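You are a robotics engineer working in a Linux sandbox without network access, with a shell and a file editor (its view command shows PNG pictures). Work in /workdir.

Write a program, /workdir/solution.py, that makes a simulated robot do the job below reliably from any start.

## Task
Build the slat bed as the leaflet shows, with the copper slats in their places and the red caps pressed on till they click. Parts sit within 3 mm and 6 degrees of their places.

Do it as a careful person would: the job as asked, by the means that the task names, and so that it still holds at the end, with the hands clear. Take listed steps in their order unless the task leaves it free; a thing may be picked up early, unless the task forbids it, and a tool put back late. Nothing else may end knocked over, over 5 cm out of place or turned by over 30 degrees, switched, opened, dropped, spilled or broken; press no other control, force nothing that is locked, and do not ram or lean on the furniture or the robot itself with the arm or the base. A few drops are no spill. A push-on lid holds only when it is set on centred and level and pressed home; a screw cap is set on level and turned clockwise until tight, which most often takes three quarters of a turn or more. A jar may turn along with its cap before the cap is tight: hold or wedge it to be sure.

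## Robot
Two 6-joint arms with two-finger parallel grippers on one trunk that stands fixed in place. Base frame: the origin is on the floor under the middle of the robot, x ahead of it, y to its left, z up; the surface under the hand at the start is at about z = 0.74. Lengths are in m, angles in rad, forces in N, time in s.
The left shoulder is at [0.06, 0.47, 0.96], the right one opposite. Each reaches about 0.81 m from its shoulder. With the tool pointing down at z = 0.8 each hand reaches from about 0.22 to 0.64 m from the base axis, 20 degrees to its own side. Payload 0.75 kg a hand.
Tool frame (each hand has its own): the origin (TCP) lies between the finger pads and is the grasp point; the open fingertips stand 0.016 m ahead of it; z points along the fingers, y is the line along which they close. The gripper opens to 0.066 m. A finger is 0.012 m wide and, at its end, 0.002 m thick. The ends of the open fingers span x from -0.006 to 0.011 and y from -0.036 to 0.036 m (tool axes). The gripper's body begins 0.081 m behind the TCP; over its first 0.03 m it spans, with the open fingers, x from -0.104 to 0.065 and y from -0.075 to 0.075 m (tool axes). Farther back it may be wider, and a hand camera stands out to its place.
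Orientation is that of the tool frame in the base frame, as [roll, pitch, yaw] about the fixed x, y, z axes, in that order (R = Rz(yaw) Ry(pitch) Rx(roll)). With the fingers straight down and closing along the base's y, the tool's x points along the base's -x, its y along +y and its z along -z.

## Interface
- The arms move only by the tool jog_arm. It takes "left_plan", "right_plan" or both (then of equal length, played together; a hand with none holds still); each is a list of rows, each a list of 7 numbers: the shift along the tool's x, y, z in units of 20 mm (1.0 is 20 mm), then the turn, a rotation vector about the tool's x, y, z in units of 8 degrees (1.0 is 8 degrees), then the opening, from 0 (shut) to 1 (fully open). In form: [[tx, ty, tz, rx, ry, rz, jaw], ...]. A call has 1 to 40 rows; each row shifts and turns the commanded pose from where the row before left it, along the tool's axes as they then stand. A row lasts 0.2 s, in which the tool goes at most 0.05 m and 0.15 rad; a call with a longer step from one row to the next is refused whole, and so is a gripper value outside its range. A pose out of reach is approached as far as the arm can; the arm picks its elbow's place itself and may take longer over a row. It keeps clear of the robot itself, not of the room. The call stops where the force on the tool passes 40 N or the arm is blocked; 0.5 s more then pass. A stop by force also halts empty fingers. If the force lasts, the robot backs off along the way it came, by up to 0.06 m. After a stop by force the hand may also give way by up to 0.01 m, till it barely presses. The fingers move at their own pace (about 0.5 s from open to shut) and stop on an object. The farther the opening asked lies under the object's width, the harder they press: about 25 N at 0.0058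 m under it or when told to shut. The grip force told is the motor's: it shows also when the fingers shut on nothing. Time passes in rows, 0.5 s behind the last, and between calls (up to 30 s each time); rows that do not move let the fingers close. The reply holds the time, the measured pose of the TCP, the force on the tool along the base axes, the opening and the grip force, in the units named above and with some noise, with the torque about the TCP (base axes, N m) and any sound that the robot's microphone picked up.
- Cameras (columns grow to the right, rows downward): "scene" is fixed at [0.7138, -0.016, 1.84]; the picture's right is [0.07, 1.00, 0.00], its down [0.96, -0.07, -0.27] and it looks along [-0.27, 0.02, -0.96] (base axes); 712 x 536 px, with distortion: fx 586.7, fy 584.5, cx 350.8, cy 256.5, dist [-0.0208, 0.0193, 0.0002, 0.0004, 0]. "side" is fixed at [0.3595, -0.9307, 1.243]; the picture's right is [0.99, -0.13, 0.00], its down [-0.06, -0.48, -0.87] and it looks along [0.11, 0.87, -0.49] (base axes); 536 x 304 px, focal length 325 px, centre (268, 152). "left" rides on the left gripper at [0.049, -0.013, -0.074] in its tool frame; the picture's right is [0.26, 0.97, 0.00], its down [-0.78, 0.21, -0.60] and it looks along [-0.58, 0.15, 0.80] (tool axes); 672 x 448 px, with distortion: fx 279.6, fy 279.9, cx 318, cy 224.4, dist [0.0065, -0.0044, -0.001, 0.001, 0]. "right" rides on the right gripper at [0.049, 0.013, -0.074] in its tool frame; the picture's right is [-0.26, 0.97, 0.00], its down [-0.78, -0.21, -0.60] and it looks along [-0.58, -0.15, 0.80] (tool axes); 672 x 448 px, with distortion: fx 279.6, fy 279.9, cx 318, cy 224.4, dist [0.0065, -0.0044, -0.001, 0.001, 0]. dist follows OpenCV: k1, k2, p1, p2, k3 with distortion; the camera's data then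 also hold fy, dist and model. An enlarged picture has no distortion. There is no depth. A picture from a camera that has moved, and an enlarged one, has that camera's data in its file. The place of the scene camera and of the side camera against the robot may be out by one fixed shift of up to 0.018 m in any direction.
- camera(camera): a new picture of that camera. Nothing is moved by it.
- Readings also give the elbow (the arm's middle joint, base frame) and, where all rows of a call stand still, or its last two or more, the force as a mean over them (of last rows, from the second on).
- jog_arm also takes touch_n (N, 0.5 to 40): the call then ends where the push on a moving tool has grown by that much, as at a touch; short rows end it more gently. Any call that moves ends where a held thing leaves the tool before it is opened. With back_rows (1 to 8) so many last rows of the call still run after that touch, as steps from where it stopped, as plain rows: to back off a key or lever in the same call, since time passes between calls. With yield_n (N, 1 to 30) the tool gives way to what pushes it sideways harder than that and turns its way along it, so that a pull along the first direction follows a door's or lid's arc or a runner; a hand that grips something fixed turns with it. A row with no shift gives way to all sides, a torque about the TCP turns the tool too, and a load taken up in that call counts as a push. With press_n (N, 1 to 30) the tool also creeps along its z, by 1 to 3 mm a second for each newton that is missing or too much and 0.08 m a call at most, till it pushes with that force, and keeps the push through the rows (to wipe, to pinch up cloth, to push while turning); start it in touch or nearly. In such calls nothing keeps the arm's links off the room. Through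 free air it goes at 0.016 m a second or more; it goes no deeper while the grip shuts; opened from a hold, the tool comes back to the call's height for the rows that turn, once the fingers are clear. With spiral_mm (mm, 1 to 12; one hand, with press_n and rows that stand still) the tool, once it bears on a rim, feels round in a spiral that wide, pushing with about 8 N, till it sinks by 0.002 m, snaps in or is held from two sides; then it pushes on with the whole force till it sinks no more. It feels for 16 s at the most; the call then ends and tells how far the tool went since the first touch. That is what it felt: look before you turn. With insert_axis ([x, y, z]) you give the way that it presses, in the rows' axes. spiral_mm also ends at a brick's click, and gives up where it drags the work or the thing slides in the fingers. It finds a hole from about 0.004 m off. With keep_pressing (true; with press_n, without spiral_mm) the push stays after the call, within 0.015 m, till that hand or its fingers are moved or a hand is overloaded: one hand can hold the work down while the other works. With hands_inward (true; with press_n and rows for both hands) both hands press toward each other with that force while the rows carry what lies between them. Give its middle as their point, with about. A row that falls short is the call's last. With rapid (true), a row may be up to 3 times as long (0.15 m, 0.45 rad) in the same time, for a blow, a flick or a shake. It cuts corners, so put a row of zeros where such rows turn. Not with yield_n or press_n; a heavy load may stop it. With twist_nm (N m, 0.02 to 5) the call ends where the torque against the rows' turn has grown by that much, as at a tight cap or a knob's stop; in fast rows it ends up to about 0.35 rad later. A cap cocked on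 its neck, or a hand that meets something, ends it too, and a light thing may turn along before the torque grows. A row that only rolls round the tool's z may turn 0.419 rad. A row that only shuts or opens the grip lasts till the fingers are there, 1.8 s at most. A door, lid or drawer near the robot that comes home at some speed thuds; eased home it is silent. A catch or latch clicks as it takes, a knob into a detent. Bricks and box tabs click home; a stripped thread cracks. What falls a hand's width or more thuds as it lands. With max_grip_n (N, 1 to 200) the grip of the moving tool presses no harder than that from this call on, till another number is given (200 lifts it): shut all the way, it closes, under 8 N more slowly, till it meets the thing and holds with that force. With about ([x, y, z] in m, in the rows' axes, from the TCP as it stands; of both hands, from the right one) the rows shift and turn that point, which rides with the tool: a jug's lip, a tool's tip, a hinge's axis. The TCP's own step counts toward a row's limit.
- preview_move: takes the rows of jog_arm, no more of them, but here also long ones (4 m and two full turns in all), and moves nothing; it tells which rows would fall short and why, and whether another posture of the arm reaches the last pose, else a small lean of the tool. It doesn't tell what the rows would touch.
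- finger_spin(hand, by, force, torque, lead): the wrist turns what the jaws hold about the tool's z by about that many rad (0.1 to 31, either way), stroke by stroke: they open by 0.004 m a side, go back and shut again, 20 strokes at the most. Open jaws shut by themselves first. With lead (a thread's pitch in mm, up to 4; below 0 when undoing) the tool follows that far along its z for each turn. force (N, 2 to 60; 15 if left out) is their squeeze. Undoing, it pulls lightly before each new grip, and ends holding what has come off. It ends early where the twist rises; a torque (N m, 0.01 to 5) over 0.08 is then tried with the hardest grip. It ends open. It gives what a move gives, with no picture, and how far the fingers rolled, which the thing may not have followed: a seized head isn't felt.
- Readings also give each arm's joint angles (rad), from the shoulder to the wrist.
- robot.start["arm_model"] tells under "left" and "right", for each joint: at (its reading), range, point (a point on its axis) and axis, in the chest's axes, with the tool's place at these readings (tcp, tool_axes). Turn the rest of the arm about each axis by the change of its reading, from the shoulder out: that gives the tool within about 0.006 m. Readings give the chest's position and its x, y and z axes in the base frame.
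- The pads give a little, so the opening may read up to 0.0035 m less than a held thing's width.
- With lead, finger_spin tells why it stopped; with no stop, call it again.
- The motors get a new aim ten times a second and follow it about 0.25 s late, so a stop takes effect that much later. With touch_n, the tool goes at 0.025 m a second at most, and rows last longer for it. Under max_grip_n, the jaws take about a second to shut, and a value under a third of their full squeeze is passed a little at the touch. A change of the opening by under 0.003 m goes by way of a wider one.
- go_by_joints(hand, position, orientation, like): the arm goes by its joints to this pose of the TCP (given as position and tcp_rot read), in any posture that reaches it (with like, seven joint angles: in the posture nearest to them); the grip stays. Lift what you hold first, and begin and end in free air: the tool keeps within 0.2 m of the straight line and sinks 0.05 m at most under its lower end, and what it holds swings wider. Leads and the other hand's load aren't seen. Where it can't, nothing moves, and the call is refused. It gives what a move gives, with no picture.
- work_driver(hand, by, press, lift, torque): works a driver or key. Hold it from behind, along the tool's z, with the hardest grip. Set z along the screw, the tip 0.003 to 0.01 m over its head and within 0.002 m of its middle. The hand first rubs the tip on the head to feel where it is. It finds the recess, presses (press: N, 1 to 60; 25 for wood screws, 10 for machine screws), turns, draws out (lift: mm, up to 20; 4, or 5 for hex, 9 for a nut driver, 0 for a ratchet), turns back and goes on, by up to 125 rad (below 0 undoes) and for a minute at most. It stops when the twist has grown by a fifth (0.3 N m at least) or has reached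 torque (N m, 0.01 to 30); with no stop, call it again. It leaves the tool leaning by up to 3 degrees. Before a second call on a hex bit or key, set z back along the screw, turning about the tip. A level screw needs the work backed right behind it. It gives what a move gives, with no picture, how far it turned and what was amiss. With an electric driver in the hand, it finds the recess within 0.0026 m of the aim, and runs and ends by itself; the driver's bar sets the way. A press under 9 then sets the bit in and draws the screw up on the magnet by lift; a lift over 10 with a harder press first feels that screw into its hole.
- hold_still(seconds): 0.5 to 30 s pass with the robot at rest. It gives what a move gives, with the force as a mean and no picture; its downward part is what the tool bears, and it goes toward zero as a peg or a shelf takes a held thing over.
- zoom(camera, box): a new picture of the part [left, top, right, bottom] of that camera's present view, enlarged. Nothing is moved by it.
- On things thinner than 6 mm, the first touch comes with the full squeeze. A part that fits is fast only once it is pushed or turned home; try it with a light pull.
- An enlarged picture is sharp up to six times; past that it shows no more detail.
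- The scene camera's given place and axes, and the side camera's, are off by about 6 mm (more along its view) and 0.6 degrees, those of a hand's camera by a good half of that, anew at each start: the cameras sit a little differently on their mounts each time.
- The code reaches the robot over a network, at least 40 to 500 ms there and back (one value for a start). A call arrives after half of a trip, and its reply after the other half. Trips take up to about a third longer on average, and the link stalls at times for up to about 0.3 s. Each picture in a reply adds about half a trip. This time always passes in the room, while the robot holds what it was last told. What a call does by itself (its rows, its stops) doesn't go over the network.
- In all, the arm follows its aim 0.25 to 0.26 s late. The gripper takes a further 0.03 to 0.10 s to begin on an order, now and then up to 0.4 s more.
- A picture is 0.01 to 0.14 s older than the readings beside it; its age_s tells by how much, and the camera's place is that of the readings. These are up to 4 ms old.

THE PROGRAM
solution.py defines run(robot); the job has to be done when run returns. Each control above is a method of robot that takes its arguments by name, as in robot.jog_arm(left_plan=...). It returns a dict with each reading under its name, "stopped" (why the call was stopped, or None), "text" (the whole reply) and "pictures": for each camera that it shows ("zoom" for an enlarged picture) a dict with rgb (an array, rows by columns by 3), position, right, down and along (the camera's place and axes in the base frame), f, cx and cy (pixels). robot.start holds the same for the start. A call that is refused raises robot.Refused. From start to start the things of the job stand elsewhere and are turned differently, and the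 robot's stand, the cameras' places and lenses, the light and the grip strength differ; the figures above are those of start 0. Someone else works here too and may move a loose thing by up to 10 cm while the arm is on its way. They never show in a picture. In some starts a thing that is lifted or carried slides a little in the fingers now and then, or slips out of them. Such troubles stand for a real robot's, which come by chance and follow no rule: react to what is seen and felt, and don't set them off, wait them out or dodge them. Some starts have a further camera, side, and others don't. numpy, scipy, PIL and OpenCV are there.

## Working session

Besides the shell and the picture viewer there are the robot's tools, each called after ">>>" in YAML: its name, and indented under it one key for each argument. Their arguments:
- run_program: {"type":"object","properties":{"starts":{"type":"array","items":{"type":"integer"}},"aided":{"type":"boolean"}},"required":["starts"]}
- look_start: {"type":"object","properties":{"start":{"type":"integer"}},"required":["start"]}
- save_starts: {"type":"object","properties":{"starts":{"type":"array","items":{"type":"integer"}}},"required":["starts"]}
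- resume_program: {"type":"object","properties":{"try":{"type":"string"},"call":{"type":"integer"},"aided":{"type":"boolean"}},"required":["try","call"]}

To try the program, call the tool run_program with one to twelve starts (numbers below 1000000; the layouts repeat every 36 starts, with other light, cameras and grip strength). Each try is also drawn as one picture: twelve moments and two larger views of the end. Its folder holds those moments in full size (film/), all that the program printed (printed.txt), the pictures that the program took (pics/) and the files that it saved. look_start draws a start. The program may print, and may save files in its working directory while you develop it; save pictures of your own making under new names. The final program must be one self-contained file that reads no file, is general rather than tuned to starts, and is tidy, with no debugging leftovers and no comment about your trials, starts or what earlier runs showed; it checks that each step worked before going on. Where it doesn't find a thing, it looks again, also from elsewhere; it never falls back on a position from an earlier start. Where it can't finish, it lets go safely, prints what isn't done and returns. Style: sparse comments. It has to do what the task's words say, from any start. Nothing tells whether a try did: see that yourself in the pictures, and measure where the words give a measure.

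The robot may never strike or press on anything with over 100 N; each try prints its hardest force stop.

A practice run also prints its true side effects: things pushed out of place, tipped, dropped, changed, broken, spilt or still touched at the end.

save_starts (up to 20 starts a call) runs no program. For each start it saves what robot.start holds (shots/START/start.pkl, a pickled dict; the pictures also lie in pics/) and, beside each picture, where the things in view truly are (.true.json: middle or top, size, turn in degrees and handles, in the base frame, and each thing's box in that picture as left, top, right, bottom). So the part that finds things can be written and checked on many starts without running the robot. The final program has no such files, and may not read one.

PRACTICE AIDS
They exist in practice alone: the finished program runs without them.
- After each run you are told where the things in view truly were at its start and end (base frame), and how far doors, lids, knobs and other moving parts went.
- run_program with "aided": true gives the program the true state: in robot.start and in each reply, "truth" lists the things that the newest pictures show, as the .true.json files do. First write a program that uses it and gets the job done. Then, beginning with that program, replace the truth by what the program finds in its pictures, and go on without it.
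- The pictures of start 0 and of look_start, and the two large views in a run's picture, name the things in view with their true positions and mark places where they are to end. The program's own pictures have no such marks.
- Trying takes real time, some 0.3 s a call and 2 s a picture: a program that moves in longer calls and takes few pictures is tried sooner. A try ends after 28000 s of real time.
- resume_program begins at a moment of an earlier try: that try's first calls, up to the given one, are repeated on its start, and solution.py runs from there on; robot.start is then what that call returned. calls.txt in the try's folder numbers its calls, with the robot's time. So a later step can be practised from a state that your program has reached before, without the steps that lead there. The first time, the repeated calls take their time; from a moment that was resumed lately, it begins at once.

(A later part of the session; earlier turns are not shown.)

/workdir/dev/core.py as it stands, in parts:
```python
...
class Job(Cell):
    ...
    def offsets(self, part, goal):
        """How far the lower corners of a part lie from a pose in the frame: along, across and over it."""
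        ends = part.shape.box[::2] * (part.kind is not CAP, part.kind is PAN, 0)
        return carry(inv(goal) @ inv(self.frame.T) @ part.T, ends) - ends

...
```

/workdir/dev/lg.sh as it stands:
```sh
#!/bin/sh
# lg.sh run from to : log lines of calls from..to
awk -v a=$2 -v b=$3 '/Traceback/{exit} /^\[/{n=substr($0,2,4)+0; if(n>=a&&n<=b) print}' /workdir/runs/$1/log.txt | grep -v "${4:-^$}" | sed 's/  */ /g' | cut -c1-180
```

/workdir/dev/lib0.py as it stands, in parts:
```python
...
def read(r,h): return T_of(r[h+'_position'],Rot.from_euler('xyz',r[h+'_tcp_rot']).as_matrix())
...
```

View /workdir/v/leaf0.png

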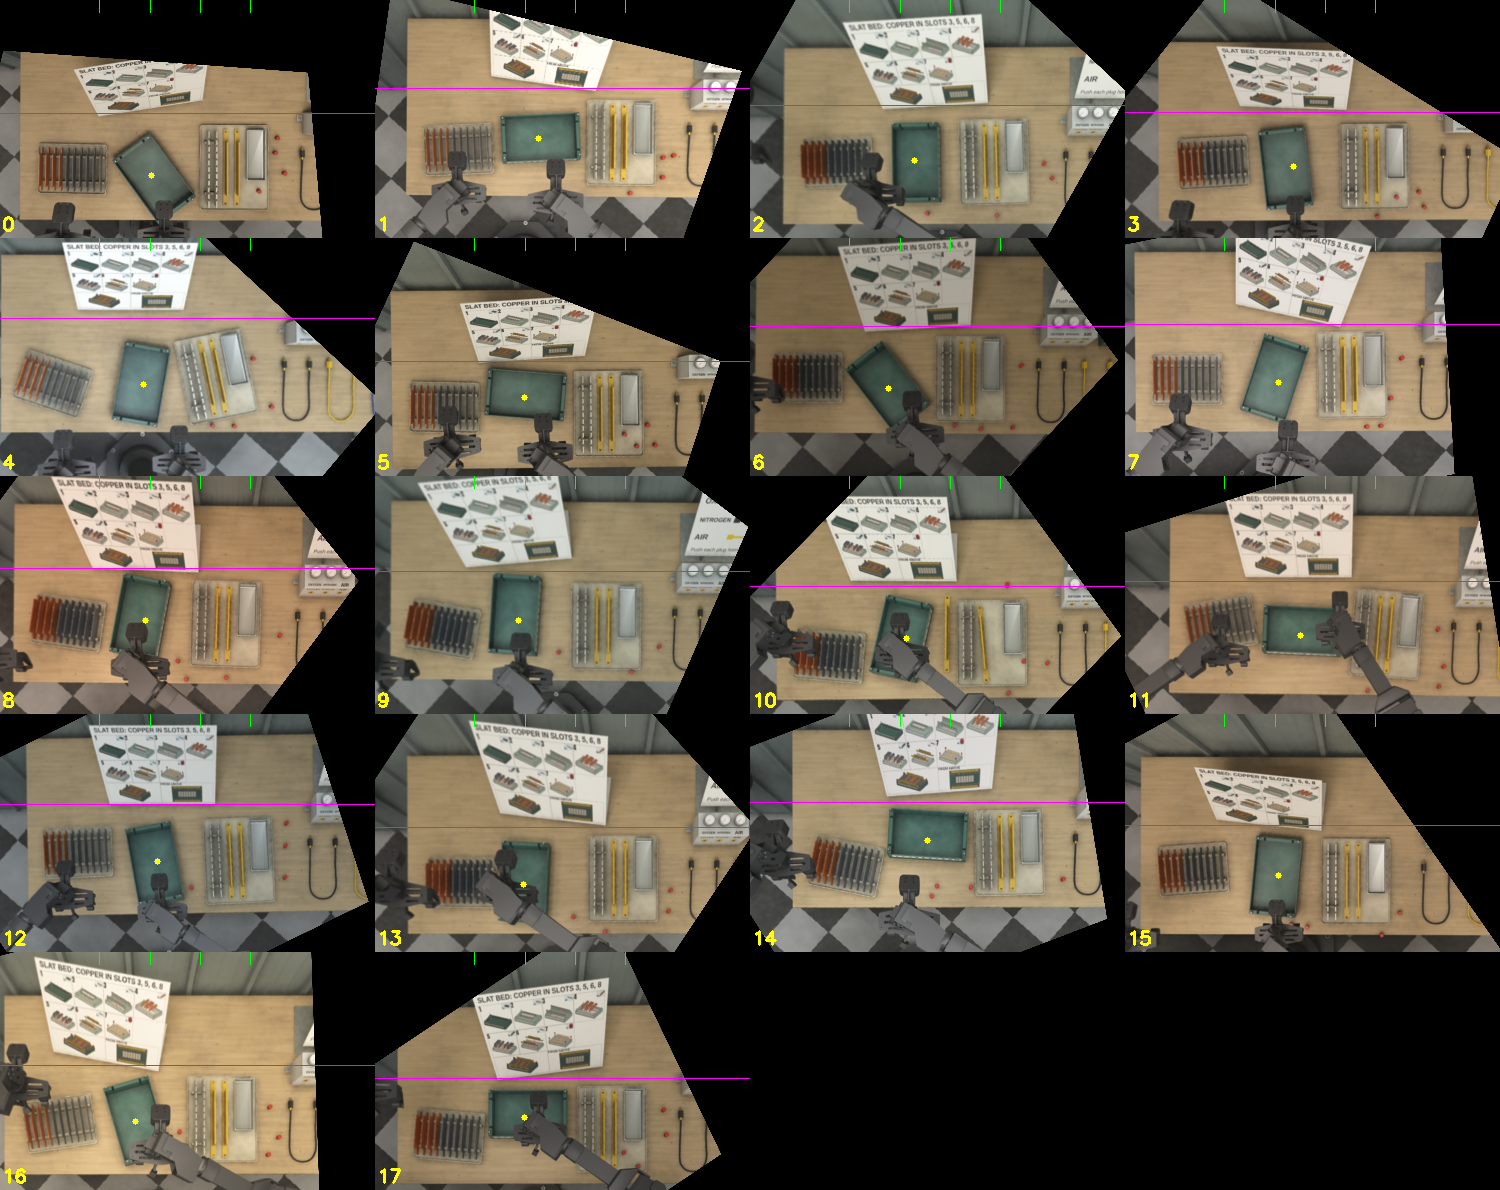

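View /workdir/v/leaf1.png

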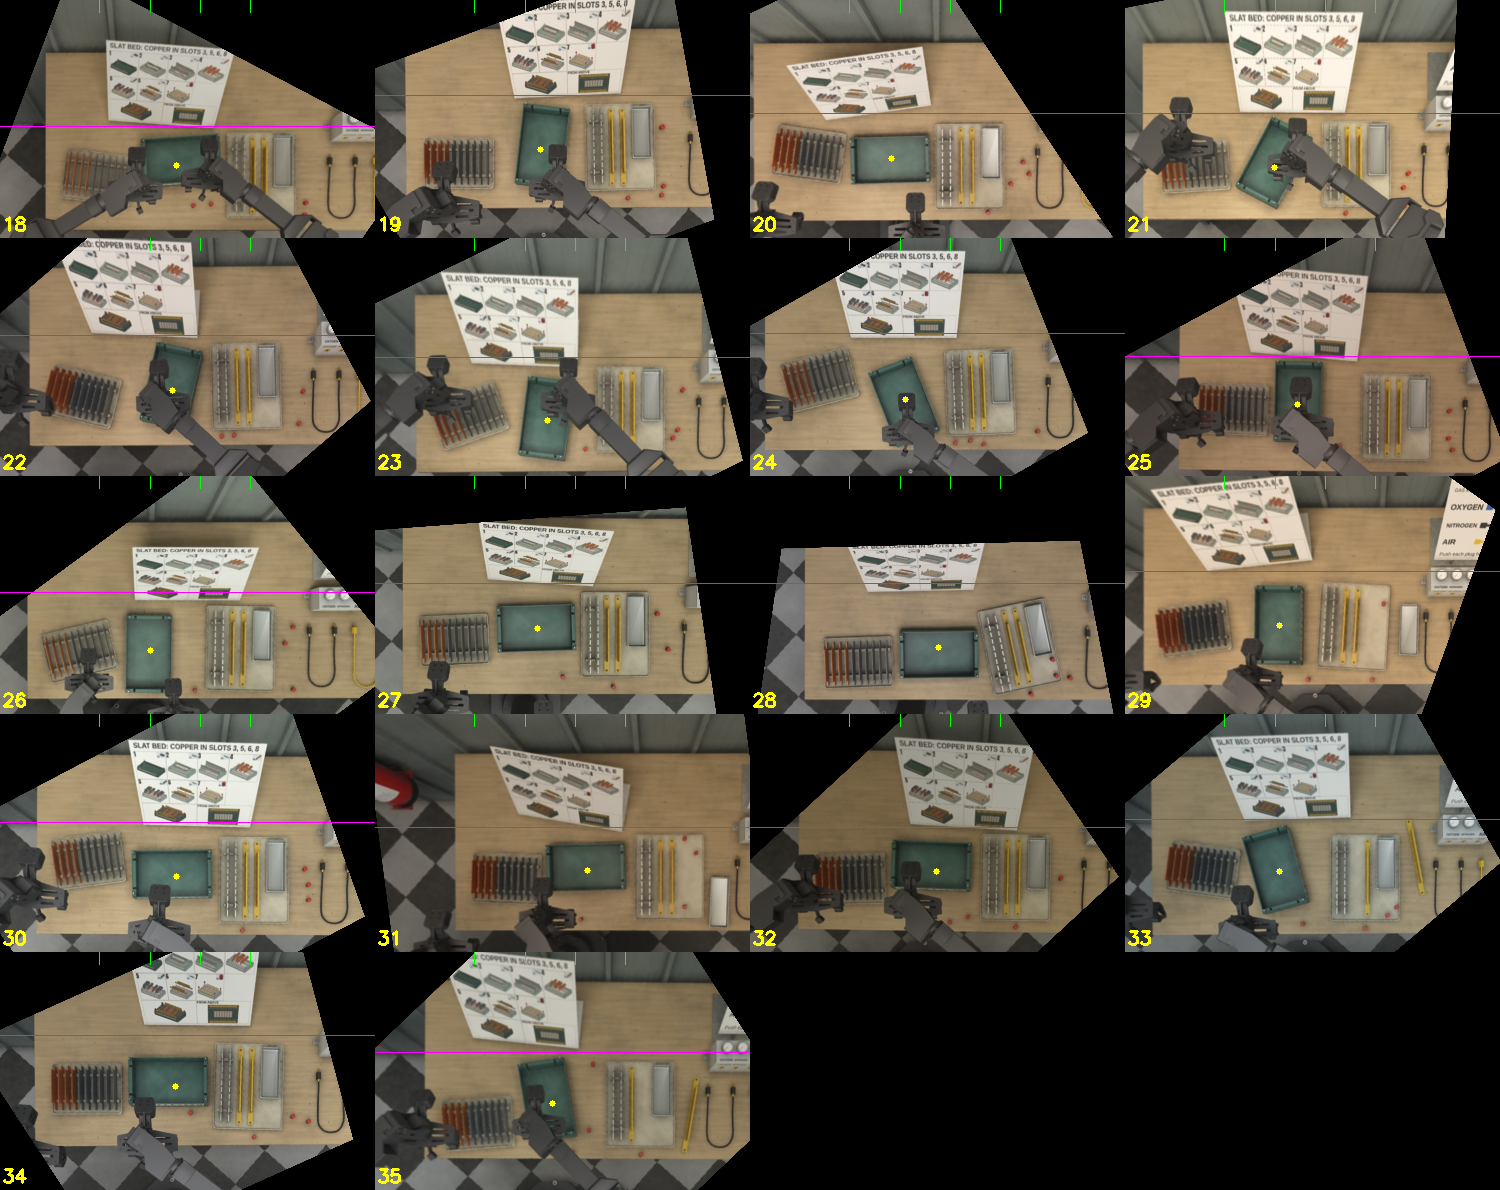

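```bash
cd /workdir && sh dev/lg.sh 026_start74 326 352 'route' | cut -c1-170; echo; sh dev/lg.sh 026_start80 392 480 'route\| fit 0\| \. ' | cut -c1-150
```

```text
[ 326] . jog r n10 F[-0.1 2.2 -5.8] o11.7 err [-0.1 -0.3 -1.2]
[ 327] . jog r n4 F[ 3.9 8.1 -2.6] o65.9 
[ 327] inspect right fence
[ 328] fit 0328_148 left f618 fence:0.90/198 fr:0.80/157 co:0.64/24 co:0.82/55 z2=1 d [-0.2 0.3 0.6] (437.1 68.1 790.7 | -174.1 t1.2) 0.2s
[ 329] fit 0329_149 right f280 fence:0.87/261 fr:0.83/161 co:0.76/128 co:0.70/71 z2=5 d [ 0.1 -0.4 -0.4] (437.2 67.8 790.3 | -174.0 t0.2) 0.1s
[ 329] -> inspect (-0.9 75.8 50.0 | -179.9 t0.1) doubt 0.29
[ 329] fit fence
[ 329] take right fence (0.0 0.0 0.0 | -0.0 t0.0) 
[ 329] poise right fence (3.0 -0.0 31.5 | 180.0 t0.0)
[ 330] . jog r n40 F[10.9 1.5 -1.8] o65.9 err [0.5 0. 0.8]
[ 331] fit 0331_150 right f280 fence:0.81/210 z2=0 d [-0.2 -0.1 0. ] (512.6 -373.7 744.8 | 1.0 t0.1) 0.1s
[ 331] grasp right fence (0.0 0.0 0.0 | -0.0 t0.0) 
[ 332] . jog r n14 F[-2. -0.5 3.7] o23.8 err [-1.1 -0.6 -0.5]
[ 332] miss [-1.2 -0.7 -0.4] [1.4 0.4]
[ 333] . jog r n4 F[-0.2 0.2 0.1] o0.2 
[ 333] TROUBLE the fingers missed the fence
[ 333] recover
[ 334] . jog r n4 F[1.4 0.5 0.9] o8.1 
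[ 335] . jog l n38 F[ 0.4 1.8 -3.5] o66.0 err [ 0.1 -0. -1. ]
[ 336] . jog r n13 F[-0.2 0. -4.6] o8.1 err [ 0.5 -0. 1.3]
[ 337] . jog r n35 F[ 1. -7.1 2. ] o65.9 err [ 0.9 -0.6 -0.6]
[ 338] fit 0338_151 scene f1523 frame:0.85/434 co:0.88/135 co:0.84/148 st:0.96/106 st:0.90/105 st:0.87/107 z2=4 d [-0. -0. 0.] (445.9 -7.5 740.1 | 6.0 t0.1) 0.3s
[ 338] hunt fence
[ 339] watch right fence 
[ 340] . jog r n34 F[-7. -1.6 0.5] o65.9 err [ 0.4 -0.9 -0.9]
[ 340] watch left fence 
[ 342] fit 0342_152 scene f1466 fence:0.84/240 z2=0 d [0. 0. 0.] (522.8 -440.8 744.8 | -167.9 t0.3) 0.0s
[ 342] fit 0342_153 right f280 fence:0.81/147 z2=0 d [-0. -0. -0.1] (522.8 -440.8 744.7 | -167.9 t0.3) 0.0s
[ 342] -> hunt (np.True_, '(522.8 -440.8 744.8 | ypr -167.9 -0.1 -0.3)', False)
[ 342] fit fence
[ 342] take right fence (0.0 0.0 0.0 | 180.0 t0.0) 
[ 342] poise right fence (-3.0 -0.0 31.5 | -0.0 t0.0)
[ 343] . jog r n10 F[-7.4 -0.6 0.4] o65.9 err [-0.8 0.3 0.2]
[ 344] fit 0344_154 right f280 fence:0.79/210 z2=0 d [ 0.1 -0.3 -0. ] (522.8 -441.1 744.8 | -167.9 t0.3) 0.1s
[ 344] grasp right fence (0.0 0.0 0.0 | 180.0 t0.0) 
[ 345] . jog r n14 F[0.1 0.6 2.9] o23.2 err [0.6 0.2 0.4]
[ 345] miss [0.6 0.2 0.4] [0.7 0.4]
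[ 346] . jog r n4 F[ 0.1 -0.2 3.9] o5.3 
[ 346] insert right fence (0.0 -76.0 49.4 | -0.0 t0.0)
[ 347] . jog r n28 F[1.2 0.9 1.5] o5.3 err [-0.3 1.1 -0. ]
[ 347] watch left fence 
[ 348] . jog l n37 F[-0.8 -0.2 1.7] o66.0 err [-0. 0.8 -1.1]
[ 348] inspect right fence
[ 349] fit 0349_155 left f775 fence:0.87/220 fr:0.80/195 co:0.86/1 co:0.81/180 fe:0.82/200 z2=2 d [ 0.2 0.1 -0.1] (454.6 -82.1 817.7 | 6.0 t0.2) 0.3s
[ 350] fit 0350_156 right f280 fence:0.80/126 fr:0.79/19 co:0.71/64 co:0.70/67 fe:0.80/116 z2=2 d [-0. 0.1 0.1] (454.6 -82.0 817.8 | 6.1 t0.4) 0.2s
[ 351] fit 0351_157 scene f1963 fence:0.80/48 fr:0.79/171 co:0.87/101 co:0.00/0 fe:0.91/139 z2=1 d [ 0. -0. -0.] (454.6 -82.0 817.8 | 6.0 t0.4) 0.1s
[ 351] -> inspect (-0.4 -75.6 77.8 | -0.0 t0.5) doubt 0.24
[ 352] . jog r n7 F[-1.2 -0.3 2.3] o5.3 err [-0.5 -0.5 -0.6]
[ 352] inspect right fence

[ 393] -> inspect (-143.2 -76.1 61.0 | 0.1 t0.3) doubt 0.14
[ 394] miss [0.3 0.3 1.8] [0.4 1.8]
[ 394] release right 
[ 395] take left cap (0.0 0.0 0.0 | -30.0 t0.0) 
[ 395] poise left cap (-0.5 0.3 21.9 | 150.0 t20.0)
[ 399] grasp left cap (0.0 0.0 0.0 | -30.0 t0.0) 
[ 400] miss [-0.6 0.1 -0.3] [0.6 0.3]
[ 401] insert left cap (143.1 76.0 56.5 | 0.0 t0.0)
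[ 402] watch right cap 
[ 404] inspect left cap
[ 407] -> inspect (142.6 77.2 76.5 | 0.1 t0.8) doubt 0.52
[ 408] inspect left cap
[ 410] -> inspect (142.5 76.0 64.2 | -0.1 t1.1) doubt 0.26
[ 411] inspect left cap
[ 414] -> inspect (143.5 76.1 76.0 | 0.0 t0.7) doubt 0.52
[ 415] inspect left cap
[ 417] -> inspect (142.2 76.5 64.2 | 0.1 t0.7) doubt 0.25
[ 418] inspect left cap
[ 421] -> inspect (144.8 74.9 77.7 | 0.0 t0.9) doubt 0.51
[ 422] inspect left cap
[ 424] -> inspect (143.2 75.3 64.3 | -0.2 t1.1) doubt 0.25
[ 425] inspect left cap
[ 428] -> inspect (143.4 76.0 74.9 | -0.2 t0.8) doubt 0.51
[ 429] inspect left cap
[ 431] -> inspect (142.5 77.0 64.4 | 0.1 t1.1) doubt 0.25
[ 432] inspect left cap
[ 435] -> inspect (144.2 76.0 77.4 | -0.1 t0.8) doubt 0.52
[ 436] inspect left cap
[ 439] -> inspect (143.0 74.6 64.0 | -0.2 t0.3) doubt 0.53
[ 440] inspect left cap
[ 443] -> inspect (144.2 74.7 84.1 | 0.3 t0.4) doubt 0.53
[ 444] inspect left cap
[ 446] -> inspect (142.0 75.7 64.8 | 0.3 t1.1) doubt 0.26
[ 447] inspect left cap
[ 450] -> inspect (143.2 74.4 79.7 | -0.0 t0.7) doubt 0.52
[ 451] inspect left cap
[ 453] -> inspect (142.8 76.8 63.3 | 0.2 t0.2) doubt 0.26
[ 454] inspect left cap
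[ 457] -> inspect (145.3 77.1 77.6 | 0.3 t0.4) doubt 0.52
[ 458] inspect left cap
[ 460] -> inspect (142.6 76.5 63.5 | -0.1 t0.3) doubt 0.26
[ 461] TROUBLE the cap does not go in
[ 461] recover
[ 466] fit cap
[ 466] insert left cap (143.0 76.0 56.5 | -60.0 t0.0)
[ 468] watch right cap 
[ 469] inspect left cap
[ 471] -> inspect (142.0 73.9 76.3 | -59.9 t2.5) doubt 0.42
[ 472] inspect left cap
[ 474] -> inspect (142.3 76.9 64.6 | -60.0 t1.7) doubt 0.20
[ 475] inspect left cap
[ 477] -> inspect (144.7 74.4 79.0 | -60.1 t1.7) doubt 0.42
[ 478] inspect left cap
[ 480] -> inspect (142.9 75.6 60.4 | -60.1 t0.8) doubt 0.41
```

```bash
cd /workdir && sh dev/lg.sh 026_start81 495 551 'route\| \. ' | cut -c1-170
```

```text
[ 495] miss [ 3.2 -0.9 3.8] [3.3 3.8]
[ 496] insert right cap (-143.0 -76.0 56.5 | 30.0 t0.0)
[ 499] watch left cap 
[ 501] inspect right cap
[ 502] fit 0502_237 left f733 cap:0.62/24 fr:0.81/191 co:0.00/0 co:0.75/41 fe:0.75/144 fe:0.00/0 z2=3 d [ 0. -0.6 0.9] (258.9 -40.5 817.4 | 26.7 t1.0) 0.2s
[ 503] fit 0503_238 right f280 cap:0.67/32 fr:0.74/197 co:0.86/6 co:0.77/26 fe:0.79/61 fe:0.58/29 z2=1 d [ 0.1 0. -0. ] (258.9 -40.4 817.4 | 26.7 t1.2) 0.1s
[ 503] -> inspect (-142.5 -77.7 80.6 | 30.0 t0.5) doubt 0.16
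[ 504] inspect right cap
[ 505] fit 0505_239 left f743 cap:0.68/21 fr:0.82/195 co:0.96/3 co:0.79/41 fe:0.72/146 fe:0.00/0 z2=1 d [ 0.2 0. -0.1] (259.5 -38.7 797.9 | 26.6 t1.1) 0.2s
[ 506] fit 0506_240 right f280 cap:0.68/32 fr:0.72/166 co:0.77/7 co:0.78/17 fe:0.82/46 fe:0.63/30 z2=3 d [-0.1 0.2 0.1] (259.4 -38.4 798.1 | 26.6 t0.9) 0.1s
[ 506] -> inspect (-142.5 -75.7 61.3 | 29.9 t0.1) doubt 0.14
[ 507] miss [-0.1 0.1 1.7] [0.1 1.7]
[ 507] release right 
[ 510] inspect right cap
[ 511] fit 0511_241 left f746 cap:0.70/46 fr:0.83/204 co:0.97/8 co:0.72/41 fe:0.78/144 fe:0.00/0 z2=5 d [ 1.3 -3.7 -2. ] (260.5 -42.1 791.5 | 26.6 t1.8) 0.2s
[ 512] fit 0512_242 right f280 cap:0.40/37 fr:0.85/250 co:0.68/2 co:0.81/38 fe:0.75/240 fe:0.81/52 z2=1 d [-0.3 0.7 0.5] (260.3 -41.4 792.0 | 26.6 t2.1) 0.1s
[ 512] fit 0512_243 right f280 cap:0.73/37 fr:0.85/250 co:0.69/2 co:0.81/38 fe:0.75/239 fe:0.81/52 z2=2 d [-0.6 3.1 0.5] (259.9 -39.0 792.0 | 26.5 t1.5) 0.2s
[ 513] fit 0513_244 scene f4006 cap:0.00/0 fr:0.66/53 co:0.00/0 co:0.92/60 fe:0.80/94 fe:0.00/0 z2=4 d [ 0. -0.1 -0. ] (259.9 -39.1 791.9 | 26.5 t1.5) 0.1s
[ 513] -> inspect (-142.0 -76.2 55.2 | 29.8 t0.9) doubt 0.61
[ 513] fasten cap cap
[ 513] press cap cap
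[ 516] miss [ 0.4 1.9 -0.1] [1.9 0.1]
[ 517] miss [ 0.3 1.7 -0.1] [1.7 0.1]
[ 521] inspect right cap
[ 522] fit 0522_245 left f747 cap:0.64/36 fr:0.81/208 co:0.96/9 co:0.73/41 fe:0.79/139 fe:0.00/0 z2=2 d [-0.2 -1.7 -1. ] (259.7 -40.7 791.0 | 26.6 t1.3) 0.2s
[ 523] fit 0523_246 right f280 cap:0.59/30 fr:0.80/239 co:0.87/12 co:0.83/42 fe:0.82/270 fe:0.77/66 z2=1 d [ 0.2 -0.4 -0.2] (259.8 -41.0 790.8 | 26.6 t1.7) 0.1s
[ 523] fit 0523_247 right f280 cap:0.68/28 fr:0.81/238 co:0.88/12 co:0.83/42 fe:0.82/270 fe:0.77/66 z2=1 d [-0.4 1.9 -0.5] (259.3 -38.8 790.5 | 26.6 t0.3) 0.2s
[ 523] fit 0523_248 right f280 cap:0.92/5 fr:0.74/260 co:0.87/12 co:0.84/42 fe:0.80/279 fe:0.79/66 z2=1 d [-0.7 1.7 0.5] (259.0 -39.0 791.5 | 26.4 t1.1) 0.2s
[ 524] fit 0524_249 scene f4009 cap:0.00/0 fr:0.64/67 co:0.00/0 co:0.92/62 fe:0.80/102 fe:0.00/0 z2=4 d [-0. -0.1 -0. ] (259.8 -41.1 790.7 | 26.6 t1.7) 0.2s
[ 524] -> inspect (-142.0 -78.3 54.0 | 29.9 t1.2) doubt 0.46
[ 524] TROUBLE the cap does not sit right
[ 524] recover
[ 529] fit 0529_250 scene f1983 frame:0.78/411 co:0.81/188 co:0.85/158 st:0.78/98 st:0.88/94 st:0.87/92 z2=9 d [ 0. -0. 0.] (406.9 28.8 738.8 | -3.3 t0.8) 0.4s
[ 529] hunt cap
[ 531] watch right cap 
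[ 533] watch left cap 
[ 537] fit 0537_251 scene f3495 cap:0.79/41 z2=0 d [-0. 0. -0.] (259.1 -39.0 792.6 | 26.2 t1.2) 0.0s
[ 537] fit 0537_252 left f945 cap:0.77/42 z2=0 d [ 0. -0. 0.] (259.1 -39.1 792.6 | 26.1 t1.5) 0.0s
[ 537] fit 0537_253 right f533 cap:0.74/39 z2=0 d [0. 0. 0.] (259.1 -39.0 792.6 | 26.1 t1.4) 0.0s
[ 537] -> hunt (np.True_, '(259.1 -39.0 792.6 | ypr 26.1 -0.9 -1.0)', True)
[ 537] fit cap
[ 537] fasten cap cap
[ 537] press cap cap
[ 540] miss [-0.4 1.1 -0.1] [1.1 0.1]
[ 541] miss [-0.4 0.9 -0.1] [1. 0.1]
[ 545] inspect right cap
[ 546] fit 0546_254 left f1204 cap:0.72/42 fr:0.82/190 co:0.91/1 co:0.73/106 fe:0.82/222 fe:0.00/0 z2=1 d [ 0. -0.3 -0.3] (259.1 -39.4 792.3 | 26.1 t2.1) 0.3s
[ 547] fit 0547_255 right f280 cap:0.70/37 fr:0.81/249 co:0.81/14 co:0.80/44 fe:0.82/270 fe:0.78/64 z2=1 d [-0. 0.2 0.1] (259.1 -39.2 792.4 | 26.1 t1.9) 0.2s
[ 547] -> inspect (-142.9 -76.4 55.7 | 29.4 t1.5) doubt 0.27
[ 547] -> fasten (True, array([ 0.1, -0.4, -0.8]))
[ 551] end frame (406.9 28.8 738.8 | -3.3 t0.8) 
[ 551] end tray (531.9 -323.5 740.7 | 0.2 t0.1) 
[ 551] end rack (515.2 320.5 740.1 | -9.9 t0.0) 
[ 551] end comb (409.9 82.3 748.1 | 176.7 t0.8) (0.1 53.5 9.3 | -180.0 t0.1)
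[ 551] end comb (403.5 -24.7 748.0 | -3.3 t0.8) (-0.1 -53.6 9.3 | -0.0 t0.1)
[ 551] end steel slat (289.3 34.9 767.0 | -93.4 t0.5) (-117.3 -0.7 29.8 | -90.1 t0.3)
[ 551] end steel slat (315.4 34.6 767.5 | -93.4 t0.8) (-91.3 0.5 30.0 | -90.0 t0.0)
[ 551] end steel slat (367.2 31.5 768.3 | -93.3 t0.7) (-39.3 0.4 30.0 | -90.0 t0.1)
[ 551] end steel slat (445.1 26.6 769.4 | -93.3 t0.7) (38.7 0.0 30.1 | -90.0 t0.1)
[ 551] end steel slat (496.9 24.6 770.0 | 86.7 t0.8) (90.5 1.0 30.0 | 90.1 t0.1)
[ 551] end steel slat (523.5 22.8 770.2 | 86.8 t1.0) (117.3 0.8 29.8 | 90.1 t0.2)
[ 551] end copper slat (341.4 33.3 767.8 | -93.3 t0.7) (-65.2 0.8 29.9 | -90.0 t0.1)
[ 551] end copper slat (393.2 30.3 768.6 | -93.3 t0.7) (-13.3 0.7 30.0 | -90.0 t0.2)
[ 551] end copper slat (419.2 28.3 769.0 | -93.3 t0.7) (12.8 0.2 30.1 | -90.0 t0.1)
[ 551] end copper slat (471.1 25.9 769.5 | -93.4 t0.7) (64.7 0.8 29.9 | -90.1 t0.1)
[ 551] end pan (405.9 29.4 746.0 | -3.1 t0.6) (-0.9 0.5 7.2 | 0.2 t0.2)
[ 551] end fence (401.5 -47.3 788.7 | -3.3 t0.9) (-0.3 -76.2 50.0 | -0.0 t0.6)
[ 551] end fence (410.4 104.3 788.9 | -3.3 t0.8) (-0.1 75.6 50.0 | 0.0 t0.1)
[ 551] end cap (259.1 -39.2 792.4 | 26.1 t1.9) (-142.9 -76.4 55.7 | 29.4 t1.5)
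[ 551] end cap (544.7 -55.4 796.1 | 56.8 t1.8) (143.3 -76.1 55.5 | 60.1 t1.0)
[ 551] end cap (553.7 96.5 796.4 | -34.1 t2.6) (143.5 76.2 55.6 | -30.8 t1.8)
[ 551] end cap (267.9 113.1 792.3 | -153.0 t0.5) (-142.9 76.1 55.3 | -149.7 t0.3)
```

View /workdir/runs/026_start80/film.png

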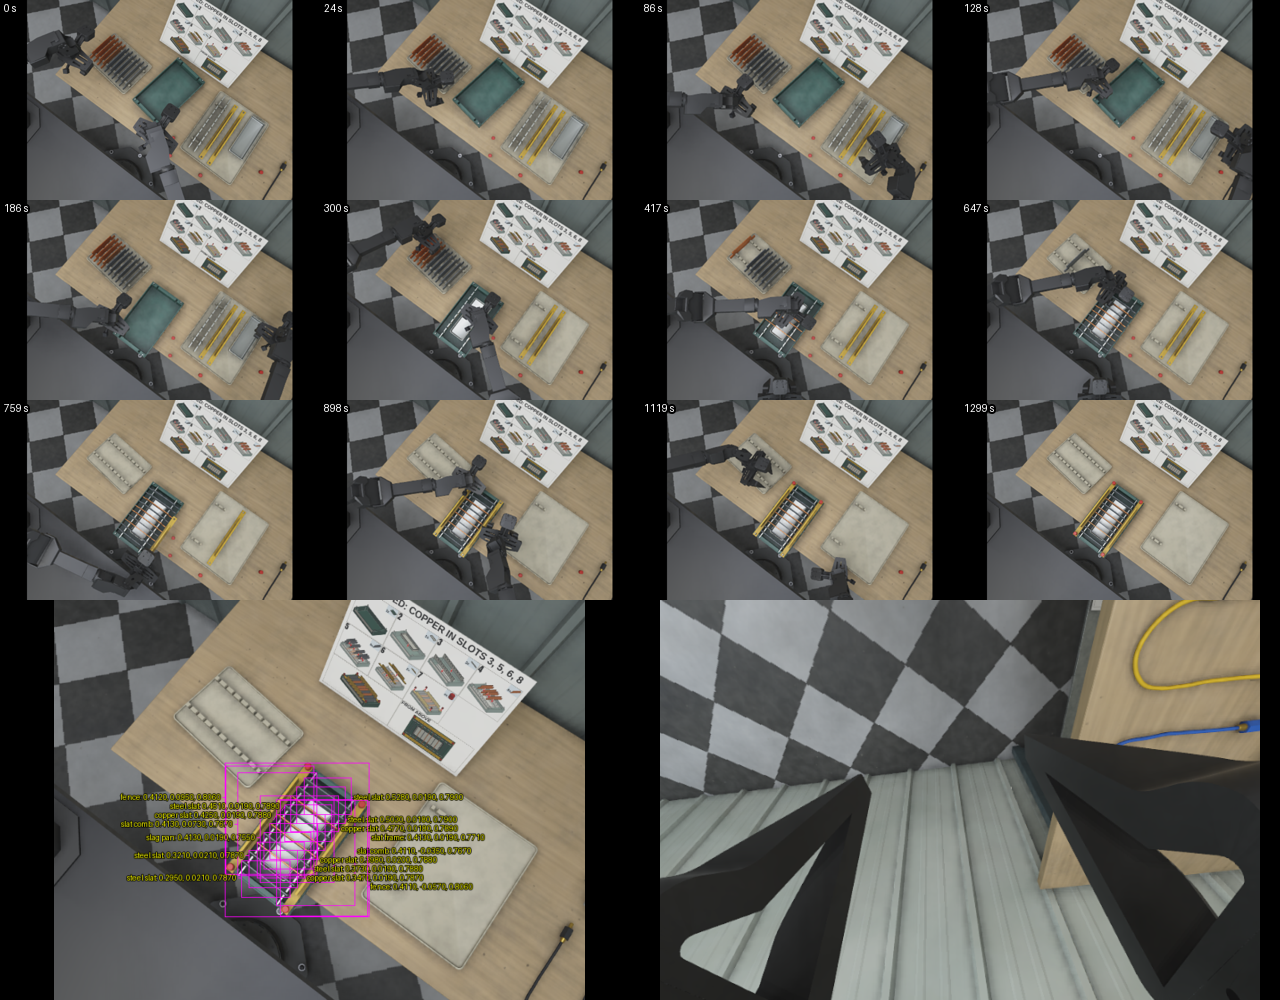

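```bash
cd /workdir && cat > dev/st.py <<'E'
"""Per run: tries per insertion, cap results, final offsets."""
import sys,re,glob,collections
for d in sorted(glob.glob(f'runs/{sys.argv[1]}_*')):
    L=open(d+'/log.txt').read().split('\n'); tries=[]; cur=None; caps=[]; F=0
    for l in L:
        b=l[6:].strip()
        if b.startswith('insert '): cur=[b.split()[2][:2].replace('st','s').replace('co','c' if 'copper' in b else 'K')+b.split()[1][0],0]; tries.append(cur); dep=len(l[6:])-len(l[6:].lstrip())
        elif cur and len(l[6:])-len(l[6:].lstrip())<=dep and not b.startswith('.'): cur=None
        elif cur and b.startswith('inspect'): cur[1]+=1
        if b.startswith('-> fasten'): caps.append(re.sub(r'array|[\[\]() ]','',b[10:]))
    print(d[5:],' '.join(f'{k}{n//2}' for k,n in tries if n>2),'|',' '.join(caps))
E
python dev/st.py 026
```

```text
026_start74 cl3 | True,0.1,0.2,-0.9 True,0.2,-0.2,-0.9 True,-0.1,-0.4,-0.9 True,0.1,-0.4,-0.7
026_start77 cl2 sl4 sl2 cal2 | True,0.2,-0.3,-1.1 True,0.2,-0.,-0.9 True,-0.2,-0.2,-1.5 True,-0.,0.,-1.2
026_start78 par2 car2 car2 | True,0.1,0.,-1. True,0.6,-0.3,0.2 True,-0.3,0.3,-0.8 True,-0.2,-0.1,-0.8
026_start80 Kr2 sl4 sl2 sl2 cal8 cal2 car3 | True,0.2,0.1,-0.8 True,0.2,-0.1,-0.9 True,0.7,0.1,1.1 True,-0.1,-0.3,-1.1
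026_start81 Kr2 fer2 car2 | True,0.5,0.2,-1. True,0.3,-0.1,-1.1 True,0.5,0.2,0.4 True,0.1,-0.4,-0.8
026_start82  | 
026_start83 Kr2 cl2 sr2 sl2 | True,-0.3,-0.6,-2.3 True,-0.6,0.9,-1.2 True,-0.2,-0.2,-0.7 True,-0.1,0.,-1.
026_start84 Kr2 sl2 sl2 sl2 cal4 | True,0.4,0.3,-0.9 True,0.2,-0.3,-1. True,-0.2,-0.,-0.8 True,-0.1,-0.,-0.9
```

```bash
cd /workdir && for s in 78 80 81; do echo == $s; grep -n "heard\|fasten\|end cap" runs/026_start$s/log.txt | sed 's/  */ /g' | cut -c1-190; done
```

```text
== 78
707:[ 365] fasten cap cap
711:[ 368] . jog l n5 F[ 3.3 -2.1 13.1] o0.0 heard: snap
723:[ 375] -> fasten (True, array([ 0.1, 0. , -1. ]))
799:[ 409] . jog l n4 F[-6. 3.9 -0.4] o25.8 heard: snap
806:[ 413] fasten cap cap
822:[ 423] -> fasten (True, array([ 0.6, -0.3, 0.2]))
857:[ 440] fasten cap cap
865:[ 445] . jog r n5 F[-3.1 -5.7 19.3] o0.2 heard: snap
873:[ 450] -> fasten (True, array([-0.3, 0.3, -0.8]))
917:[ 472] fasten cap cap
921:[ 475] . jog r n5 F[-1.6 -2. 11.2] o0.0 heard: snap
933:[ 482] -> fasten (True, array([-0.2, -0.1, -0.8]))
956:[ 486] end cap (613.8 67.5 796.7 | 128.3 t1.4) (143.6 -76.3 56.7 | 90.3 t1.4)
957:[ 486] end cap (519.7 187.2 795.8 | -21.9 t2.0) (143.2 76.0 55.5 | -59.9 t2.1)
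958:[ 486] end cap (293.8 11.1 796.2 | 8.4 t1.2) (-143.3 76.3 55.7 | -29.6 t1.3)
959:[ 486] end cap (387.7 -109.0 795.9 | -52.0 t2.3) (-143.2 -76.1 55.7 | -90.1 t2.3)
== 80
970:[ 486] fasten cap cap
974:[ 489] . jog l n5 F[ 9.2 -5.7 14.1] o0.0 heard: snap
986:[ 496] -> fasten (True, array([ 0.2, 0.1, -0.8]))
1022:[ 514] fasten cap cap
1026:[ 517] . jog r n5 F[-4.6 -4.1 11. ] o0.3 heard: snap
1038:[ 524] -> fasten (True, array([ 0.2, -0.1, -0.9]))
1073:[ 541] fasten cap cap
1079:[ 546] . jog l n5 F[ 0.1 -0.5 11.9] o0.2 heard: snap
1092:[ 554] -> fasten (True, array([0.7, 0.1, 1.1]))
1152:[ 586] fasten cap cap
1156:[ 589] . jog r n5 F[-3. -4.2 14.2] o0.1 heard: snap
1168:[ 596] -> fasten (True, array([-0.1, -0.3, -1.1]))
1191:[ 600] end cap (551.4 -56.9 795.9 | 59.7 t1.6) (143.2 -76.1 55.6 | 60.1 t1.1)
1192:[ 600] end cap (266.9 97.3 794.6 | -150.3 t1.1) (-142.3 76.1 57.6 | -149.9 t1.1)
1193:[ 600] end cap (552.3 95.3 796.2 | -60.4 t2.1) (143.2 76.1 55.7 | -60.0 t1.6)
1194:[ 600] end cap (265.1 -55.1 792.2 | -0.4 t1.5) (-143.1 -76.3 55.4 | -0.0 t1.4)
== 81
800:[ 417] fasten cap cap
804:[ 420] . jog l n5 F[ 2.9 -2.8 16.2] o0.1 heard: snap
817:[ 428] -> fasten (True, array([ 0.5, 0.2, -1. ]))
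855:[ 446] fasten cap cap
859:[ 449] . jog r n5 F[-2.6 -2.6 13.7] o0.1 heard: snap
871:[ 456] -> fasten (True, array([ 0.3, -0.1, -1.1]))
918:[ 479] fasten cap cap
924:[ 484] . jog l n5 F[ 0.7 -3.5 15.5] o0.0 heard: snap
937:[ 492] -> fasten (True, array([0.5, 0.2, 0.4]))
977:[ 513] fasten cap cap
981:[ 516] . jog r n5 F[ 2.6 8.3 13.8] o0.1 heard: snap
1015:[ 537] fasten cap cap
1031:[ 547] -> fasten (True, array([ 0.1, -0.4, -0.8]))
1054:[ 551] end cap (259.1 -39.2 792.4 | 26.1 t1.9) (-142.9 -76.4 55.7 | 29.4 t1.5)
1055:[ 551] end cap (544.7 -55.4 796.1 | 56.8 t1.8) (143.3 -76.1 55.5 | 60.1 t1.0)
1056:[ 551] end cap (553.7 96.5 796.4 | -34.1 t2.6) (143.5 76.2 55.6 | -30.8 t1.8)
1057:[ 551] end cap (267.9 113.1 792.3 | -153.0 t0.5) (-142.9 76.1 55.3 | -149.7 t0.3)
```

```bash
cd /workdir && sh dev/lg.sh 026_start78 400 424 'route' | cut -c1-170; sh dev/lg.sh 026_start80 535 554 'route' | cut -c1-170; cat dev/mont.py | head -20; cat dev/raw.py | head -20
```

```text
[ 400] . jog l n4 F[-1.2 1.8 4.8] o14.8 
[ 400] insert left cap (143.0 -76.1 56.5 | 90.0 t0.0)
[ 401] . jog l n32 F[ 2.9 -1.8 2.3] o14.8 err [0.3 0.1 0. ]
[ 401] watch right cap 
[ 402] . jog r n39 F[-9.7 -4.4 0.9] o66.0 err [ 0.2 -1.7 -0.7]
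[ 402] inspect left cap
[ 403] fit 0403_174 right f1042 cap:0.79/30 fr:0.78/114 co:0.00/0 co:0.93/5 fe:0.85/209 fe:0.84/8 z2=3 d [ 0.1 0.2 -0.7] (612.9 68.4 816.5 | 127.9 t1.3) 0.2s
[ 404] fit 0404_175 left f280 cap:0.79/19 fr:0.87/92 co:0.80/32 co:0.87/13 fe:0.91/153 fe:0.00/0 z2=2 d [-0.1 -0.1 0.1] (612.7 68.3 816.6 | 127.9 t1.3) 0.2s
[ 404] -> inspect (143.3 -75.0 76.5 | 89.9 t1.2) doubt 0.22
[ 405] . jog l n7 F[ 0.5 -0.4 2.3] o14.8 err [-0.1 0.4 -0.1]
[ 405] inspect left cap
[ 406] fit 0406_176 right f1046 cap:0.74/31 fr:0.83/125 co:0.00/0 co:0.85/5 fe:0.79/231 fe:0.91/7 z2=1 d [ 0.1 0. -0.2] (613.1 67.7 799.8 | 128.1 t1.0) 0.2s
[ 407] fit 0407_177 left f280 cap:0.81/19 fr:0.86/90 co:0.47/7 co:0.86/12 fe:0.82/155 fe:0.00/0 z2=1 d [-0. 0.1 -0. ] (613.0 67.8 799.8 | 128.1 t1.0) 0.1s
[ 407] -> inspect (143.3 -75.5 59.7 | 90.1 t0.9) doubt 0.19
[ 408] . jog l n4 F[ 0.4 -0.2 4.5] o14.8 err [ 0.5 -0. 1.3]
[ 408] miss [0.5 0. 1.3] [0.5 1.3]
[ 408] release left 
[ 409] . jog l n4 F[-6. 3.9 -0.4] o25.8 heard: snap
[ 410] . jog l n11 F[ 5. -4.2 -4. ] o25.8 err [-0.2 -0.3 -1.1]
[ 411] . jog l n4 F[-0.9 0.6 -4.8] o66.0 
[ 411] inspect left cap
[ 412] fit 0412_178 right f1046 cap:0.79/52 fr:0.85/129 co:0.00/0 co:0.87/5 fe:0.77/226 fe:0.84/6 z2=3 d [ 1. 1.8 -0.5] (614.6 69.6 795.9 | 128.2 t2.4) 0.2s
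[ 413] fit 0413_179 left f280 cap:0.70/37 fr:0.84/223 co:0.77/54 co:0.92/36 fe:0.81/240 fe:0.83/75 z2=4 d [-0.7 -1.8 0.7] (613.9 67.8 796.6 | 128.3 t1.9) 0.2s
[ 413] -> inspect (143.9 -76.1 56.6 | 90.3 t1.9) doubt 0.27
[ 413] fasten cap cap
[ 413] press cap cap
[ 414] . jog l n40 F[ 15.1 -10.2 -0.8] o0.1 err [ 0.9 0.4 -0.2]
[ 415] . jog l n11 F[ 2.4 -1. 5.4] o0.1 err [0.2 0.7 0.3]
[ 416] . jog l n5 F[ 5.1 -2.4 16.3] o0.1 
[ 416] miss [ 0.7 0.4 -0.4] [0.8 0.4]
[ 417] . jog l n5 F[-11. 8.6 19.8] o0.1 
[ 417] miss [ 0.6 0.5 -0.5] [0.8 0.5]
[ 418] . jog l n5 F[ 0.6 0.2 26. ] o0.1 
[ 419] . jog l n5 F[-9.2 7.6 4.8] o0.1 
[ 420] . jog l n12 F[ 14.7 -10.2 -1.9] o0.1 err [-0.2 -0.5 -1.2]
[ 421] . jog l n4 F[ 14.9 -10.1 -1.6] o65.8 
[ 421] inspect left cap
[ 422] fit 0422_180 right f1033 cap:0.80/52 fr:0.84/128 co:0.00/0 co:0.89/5 fe:0.78/225 fe:0.85/6 z2=1 d [ 0.5 1.3 -0.5] (614.3 69.1 796.1 | 128.3 t2.3) 0.2s
[ 423] fit 0423_181 left f280 cap:0.77/42 fr:0.77/60 co:0.00/0 co:0.83/30 fe:0.83/160 fe:0.00/0 z2=6 d [-0.6 -1.6 0.5] (613.7 67.5 796.7 | 128.3 t1.4) 0.2s
[ 423] -> inspect (143.6 -76.3 56.7 | 90.3 t1.4) doubt 0.29
[ 423] -> fasten (True, array([ 0.6, -0.3, 0.2]))
[ 423] fit cap
[ 423] take right cap (0.0 0.0 0.0 | 0.0 t0.0) 
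[ 423] poise right cap (3.0 -0.0 19.5 | -180.0 t0.0)
[ 424] . jog r n22 F[ 8.8 -0.1 -2.7] o66.0 err [0.6 1.2 0.7]
[ 535] fit 0535_322 right f280 cap:0.66/29 fr:0.75/72 co:0.82/72 co:0.67/55 fe:0.97/10 fe:0.78/133 z2=1 d [0.1 0. 0. ] (266.4 97.1 796.5 | -150.3 t0.8) 0.1s
[ 535] -> inspect (-142.8 76.0 59.5 | -149.9 t0.1) doubt 0.13
[ 536] . jog r n4 F[1.4 4.6 7.4] o14.9 err [0.3 0.7 0.9]
[ 536] miss [0.4 0.7 0.9] [0.8 0.9]
[ 536] release right 
[ 537] . jog r n4 F[ 3.2 10.1 0.4] o26.0 
[ 538] . jog r n11 F[ 1.1 2.6 -4.9] o26.0 err [ 0.9 -0.6 -0.2]
[ 539] . jog r n4 F[ 3.7 10.6 -2. ] o65.9 
[ 539] inspect right cap
[ 540] fit 0540_323 left f1070 cap:0.71/50 fr:0.66/276 co:0.49/14 co:0.56/69 fe:0.62/152 fe:0.55/244 z2=6 d [-0.4 -2.4 0.5] (266.4 95.4 793.4 | -150.3 t3.1) 0.3s
[ 541] fit 0541_324 right f280 cap:0.76/38 fr:0.79/105 co:0.78/81 co:0.72/84 fe:0.82/45 fe:0.88/147 z2=5 d [-0.1 1.6 0.6] (266.4 97.0 794.0 | -150.3 t2.3) 0.3s
[ 541] -> inspect (-142.9 76.0 57.0 | -149.9 t2.1) doubt 0.25
[ 541] fasten cap cap
[ 541] press cap cap
[ 542] . jog r n40 F[10.2 -5. 0.8] o65.9 
[ 543] . jog r n26 F[ 1.3 -6.4 1.4] o65.9 err [ 0.9 -0.7 -0.4]
[ 544] . jog l n24 F[-4.2 6.8 -0.7] o0.2 err [ 1. -0.2 -1.6]
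[ 545] . jog l n11 F[ 0.4 -0.9 3.3] o0.2 err [0. 0.3 1.2]
[ 546] . jog l n5 F[ 0.1 -0.5 11.9] o0.2 heard: snap
[ 546] miss [ 0.2 0.3 -0.6] [0.3 0.6]
[ 547] . jog l n5 F[-1.2 0.5 19.2] o0.2 
[ 547] miss [ 0.2 0.2 -0.7] [0.3 0.7]
[ 548] . jog l n5 F[-1.2 2.1 25. ] o0.2 
[ 549] . jog l n5 F[ 1.5 -2.6 7.6] o0.2 
[ 550] . jog l n12 F[ 0.5 -0.7 -4.3] o0.2 err [ 1.2 -0.2 0.7]
[ 551] . jog l n4 F[ 0.3 0. -4.2] o66.0 
[ 551] inspect left cap
[ 552] fit 0552_325 right f280 cap:0.00/0 fr:0.00/0 co:0.00/0 co:0.00/0 fe:0.00/0 fe:0.00/0 z2=0 d [0. 0. 0.] (266.4 97.0 794.0 | -150.3 t2.3) 0.0s
[ 553] fit 0553_326 left f280 cap:0.66/38 fr:0.68/226 co:0.67/63 co:0.59/95 fe:0.77/154 fe:0.84/89 z2=2 d [0.5 0.2 0.6] (266.9 97.2 794.6 | -150.3 t1.1) 0.2s
[ 554] fit 0554_327 scene f3726 cap:0.00/0 fr:0.88/109 co:0.76/163 co:0.00/0 fe:0.00/0 fe:0.81/182 z2=2 d [-0. -0. -0.] (266.9 97.2 794.6 | -150.3 t1.1) 0.2s
[ 554] -> inspect (-142.3 76.1 57.6 | -149.9 t1.2) doubt 0.50
[ 554] -> fasten (True, array([0.7, 0.1, 1.1]))
[ 554] fit cap
[ 554] take right cap (0.0 0.0 0.0 | -0.0 t0.0) 
[ 554] poise right cap (3.0 -0.0 19.5 | 180.0 t0.0)
import sys,glob
from PIL import Image, ImageDraw
out=sys.argv[1]; nc=int(sys.argv[2]); sc=float(sys.argv[3]); fs=sys.argv[4:]
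ims=[Image.open(f).convert('RGB') for f in fs]
ims=[i.resize((int(i.width*sc),int(i.height*sc)),Image.LANCZOS) for i in ims]
w=max(i.width for i in ims); h=max(i.height for i in ims)
W=Image.new('RGB',(w*nc,h*((len(ims)+nc-1)//nc)))
for k,(i,f) in enumerate(zip(ims,fs)):
    ImageDraw.Draw(i).text((3,3),f.split('/')[-1],fill=(255,255,0)); W.paste(i,((k%nc)*w,(k//nc)*h))
W.save(out)
"""raw.py out ncols scale pkl[:l,t,r,b]... : the pictures inside fit pickles, without overlay"""
import sys; sys.path.insert(0,'/workdir/dev')
import wrap, cv2, numpy as np
ims=[]
for a in sys.argv[4:]:
    f,*c=a.split(':'); im=cv2.imdecode(np.frombuffer(wrap.load(f)[3],'u1'),1)[...,::-1]
    if c: l,t,r,b=map(int,c[0].split(',')); im=im[t:b,l:r]
    ims.append(cv2.resize(im,None,fx=float(sys.argv[3]),fy=float(sys.argv[3]),interpolation=cv2.INTER_CUBIC if float(sys.argv[3])>1 else cv2.INTER_AREA))
h,w=(max(i.shape[k] for i in ims) for k in(0,1)); n=int(sys.argv[2]); out=np.zeros((-(-len(ims)//n)*h,n*w,3),'u1')
for k,i in enumerate(ims): out[k//n*h:k//n*h+i.shape[0],k%n*w:k%n*w+i.shape[1]]=i
cv2.imwrite(sys.argv[1],out)
```

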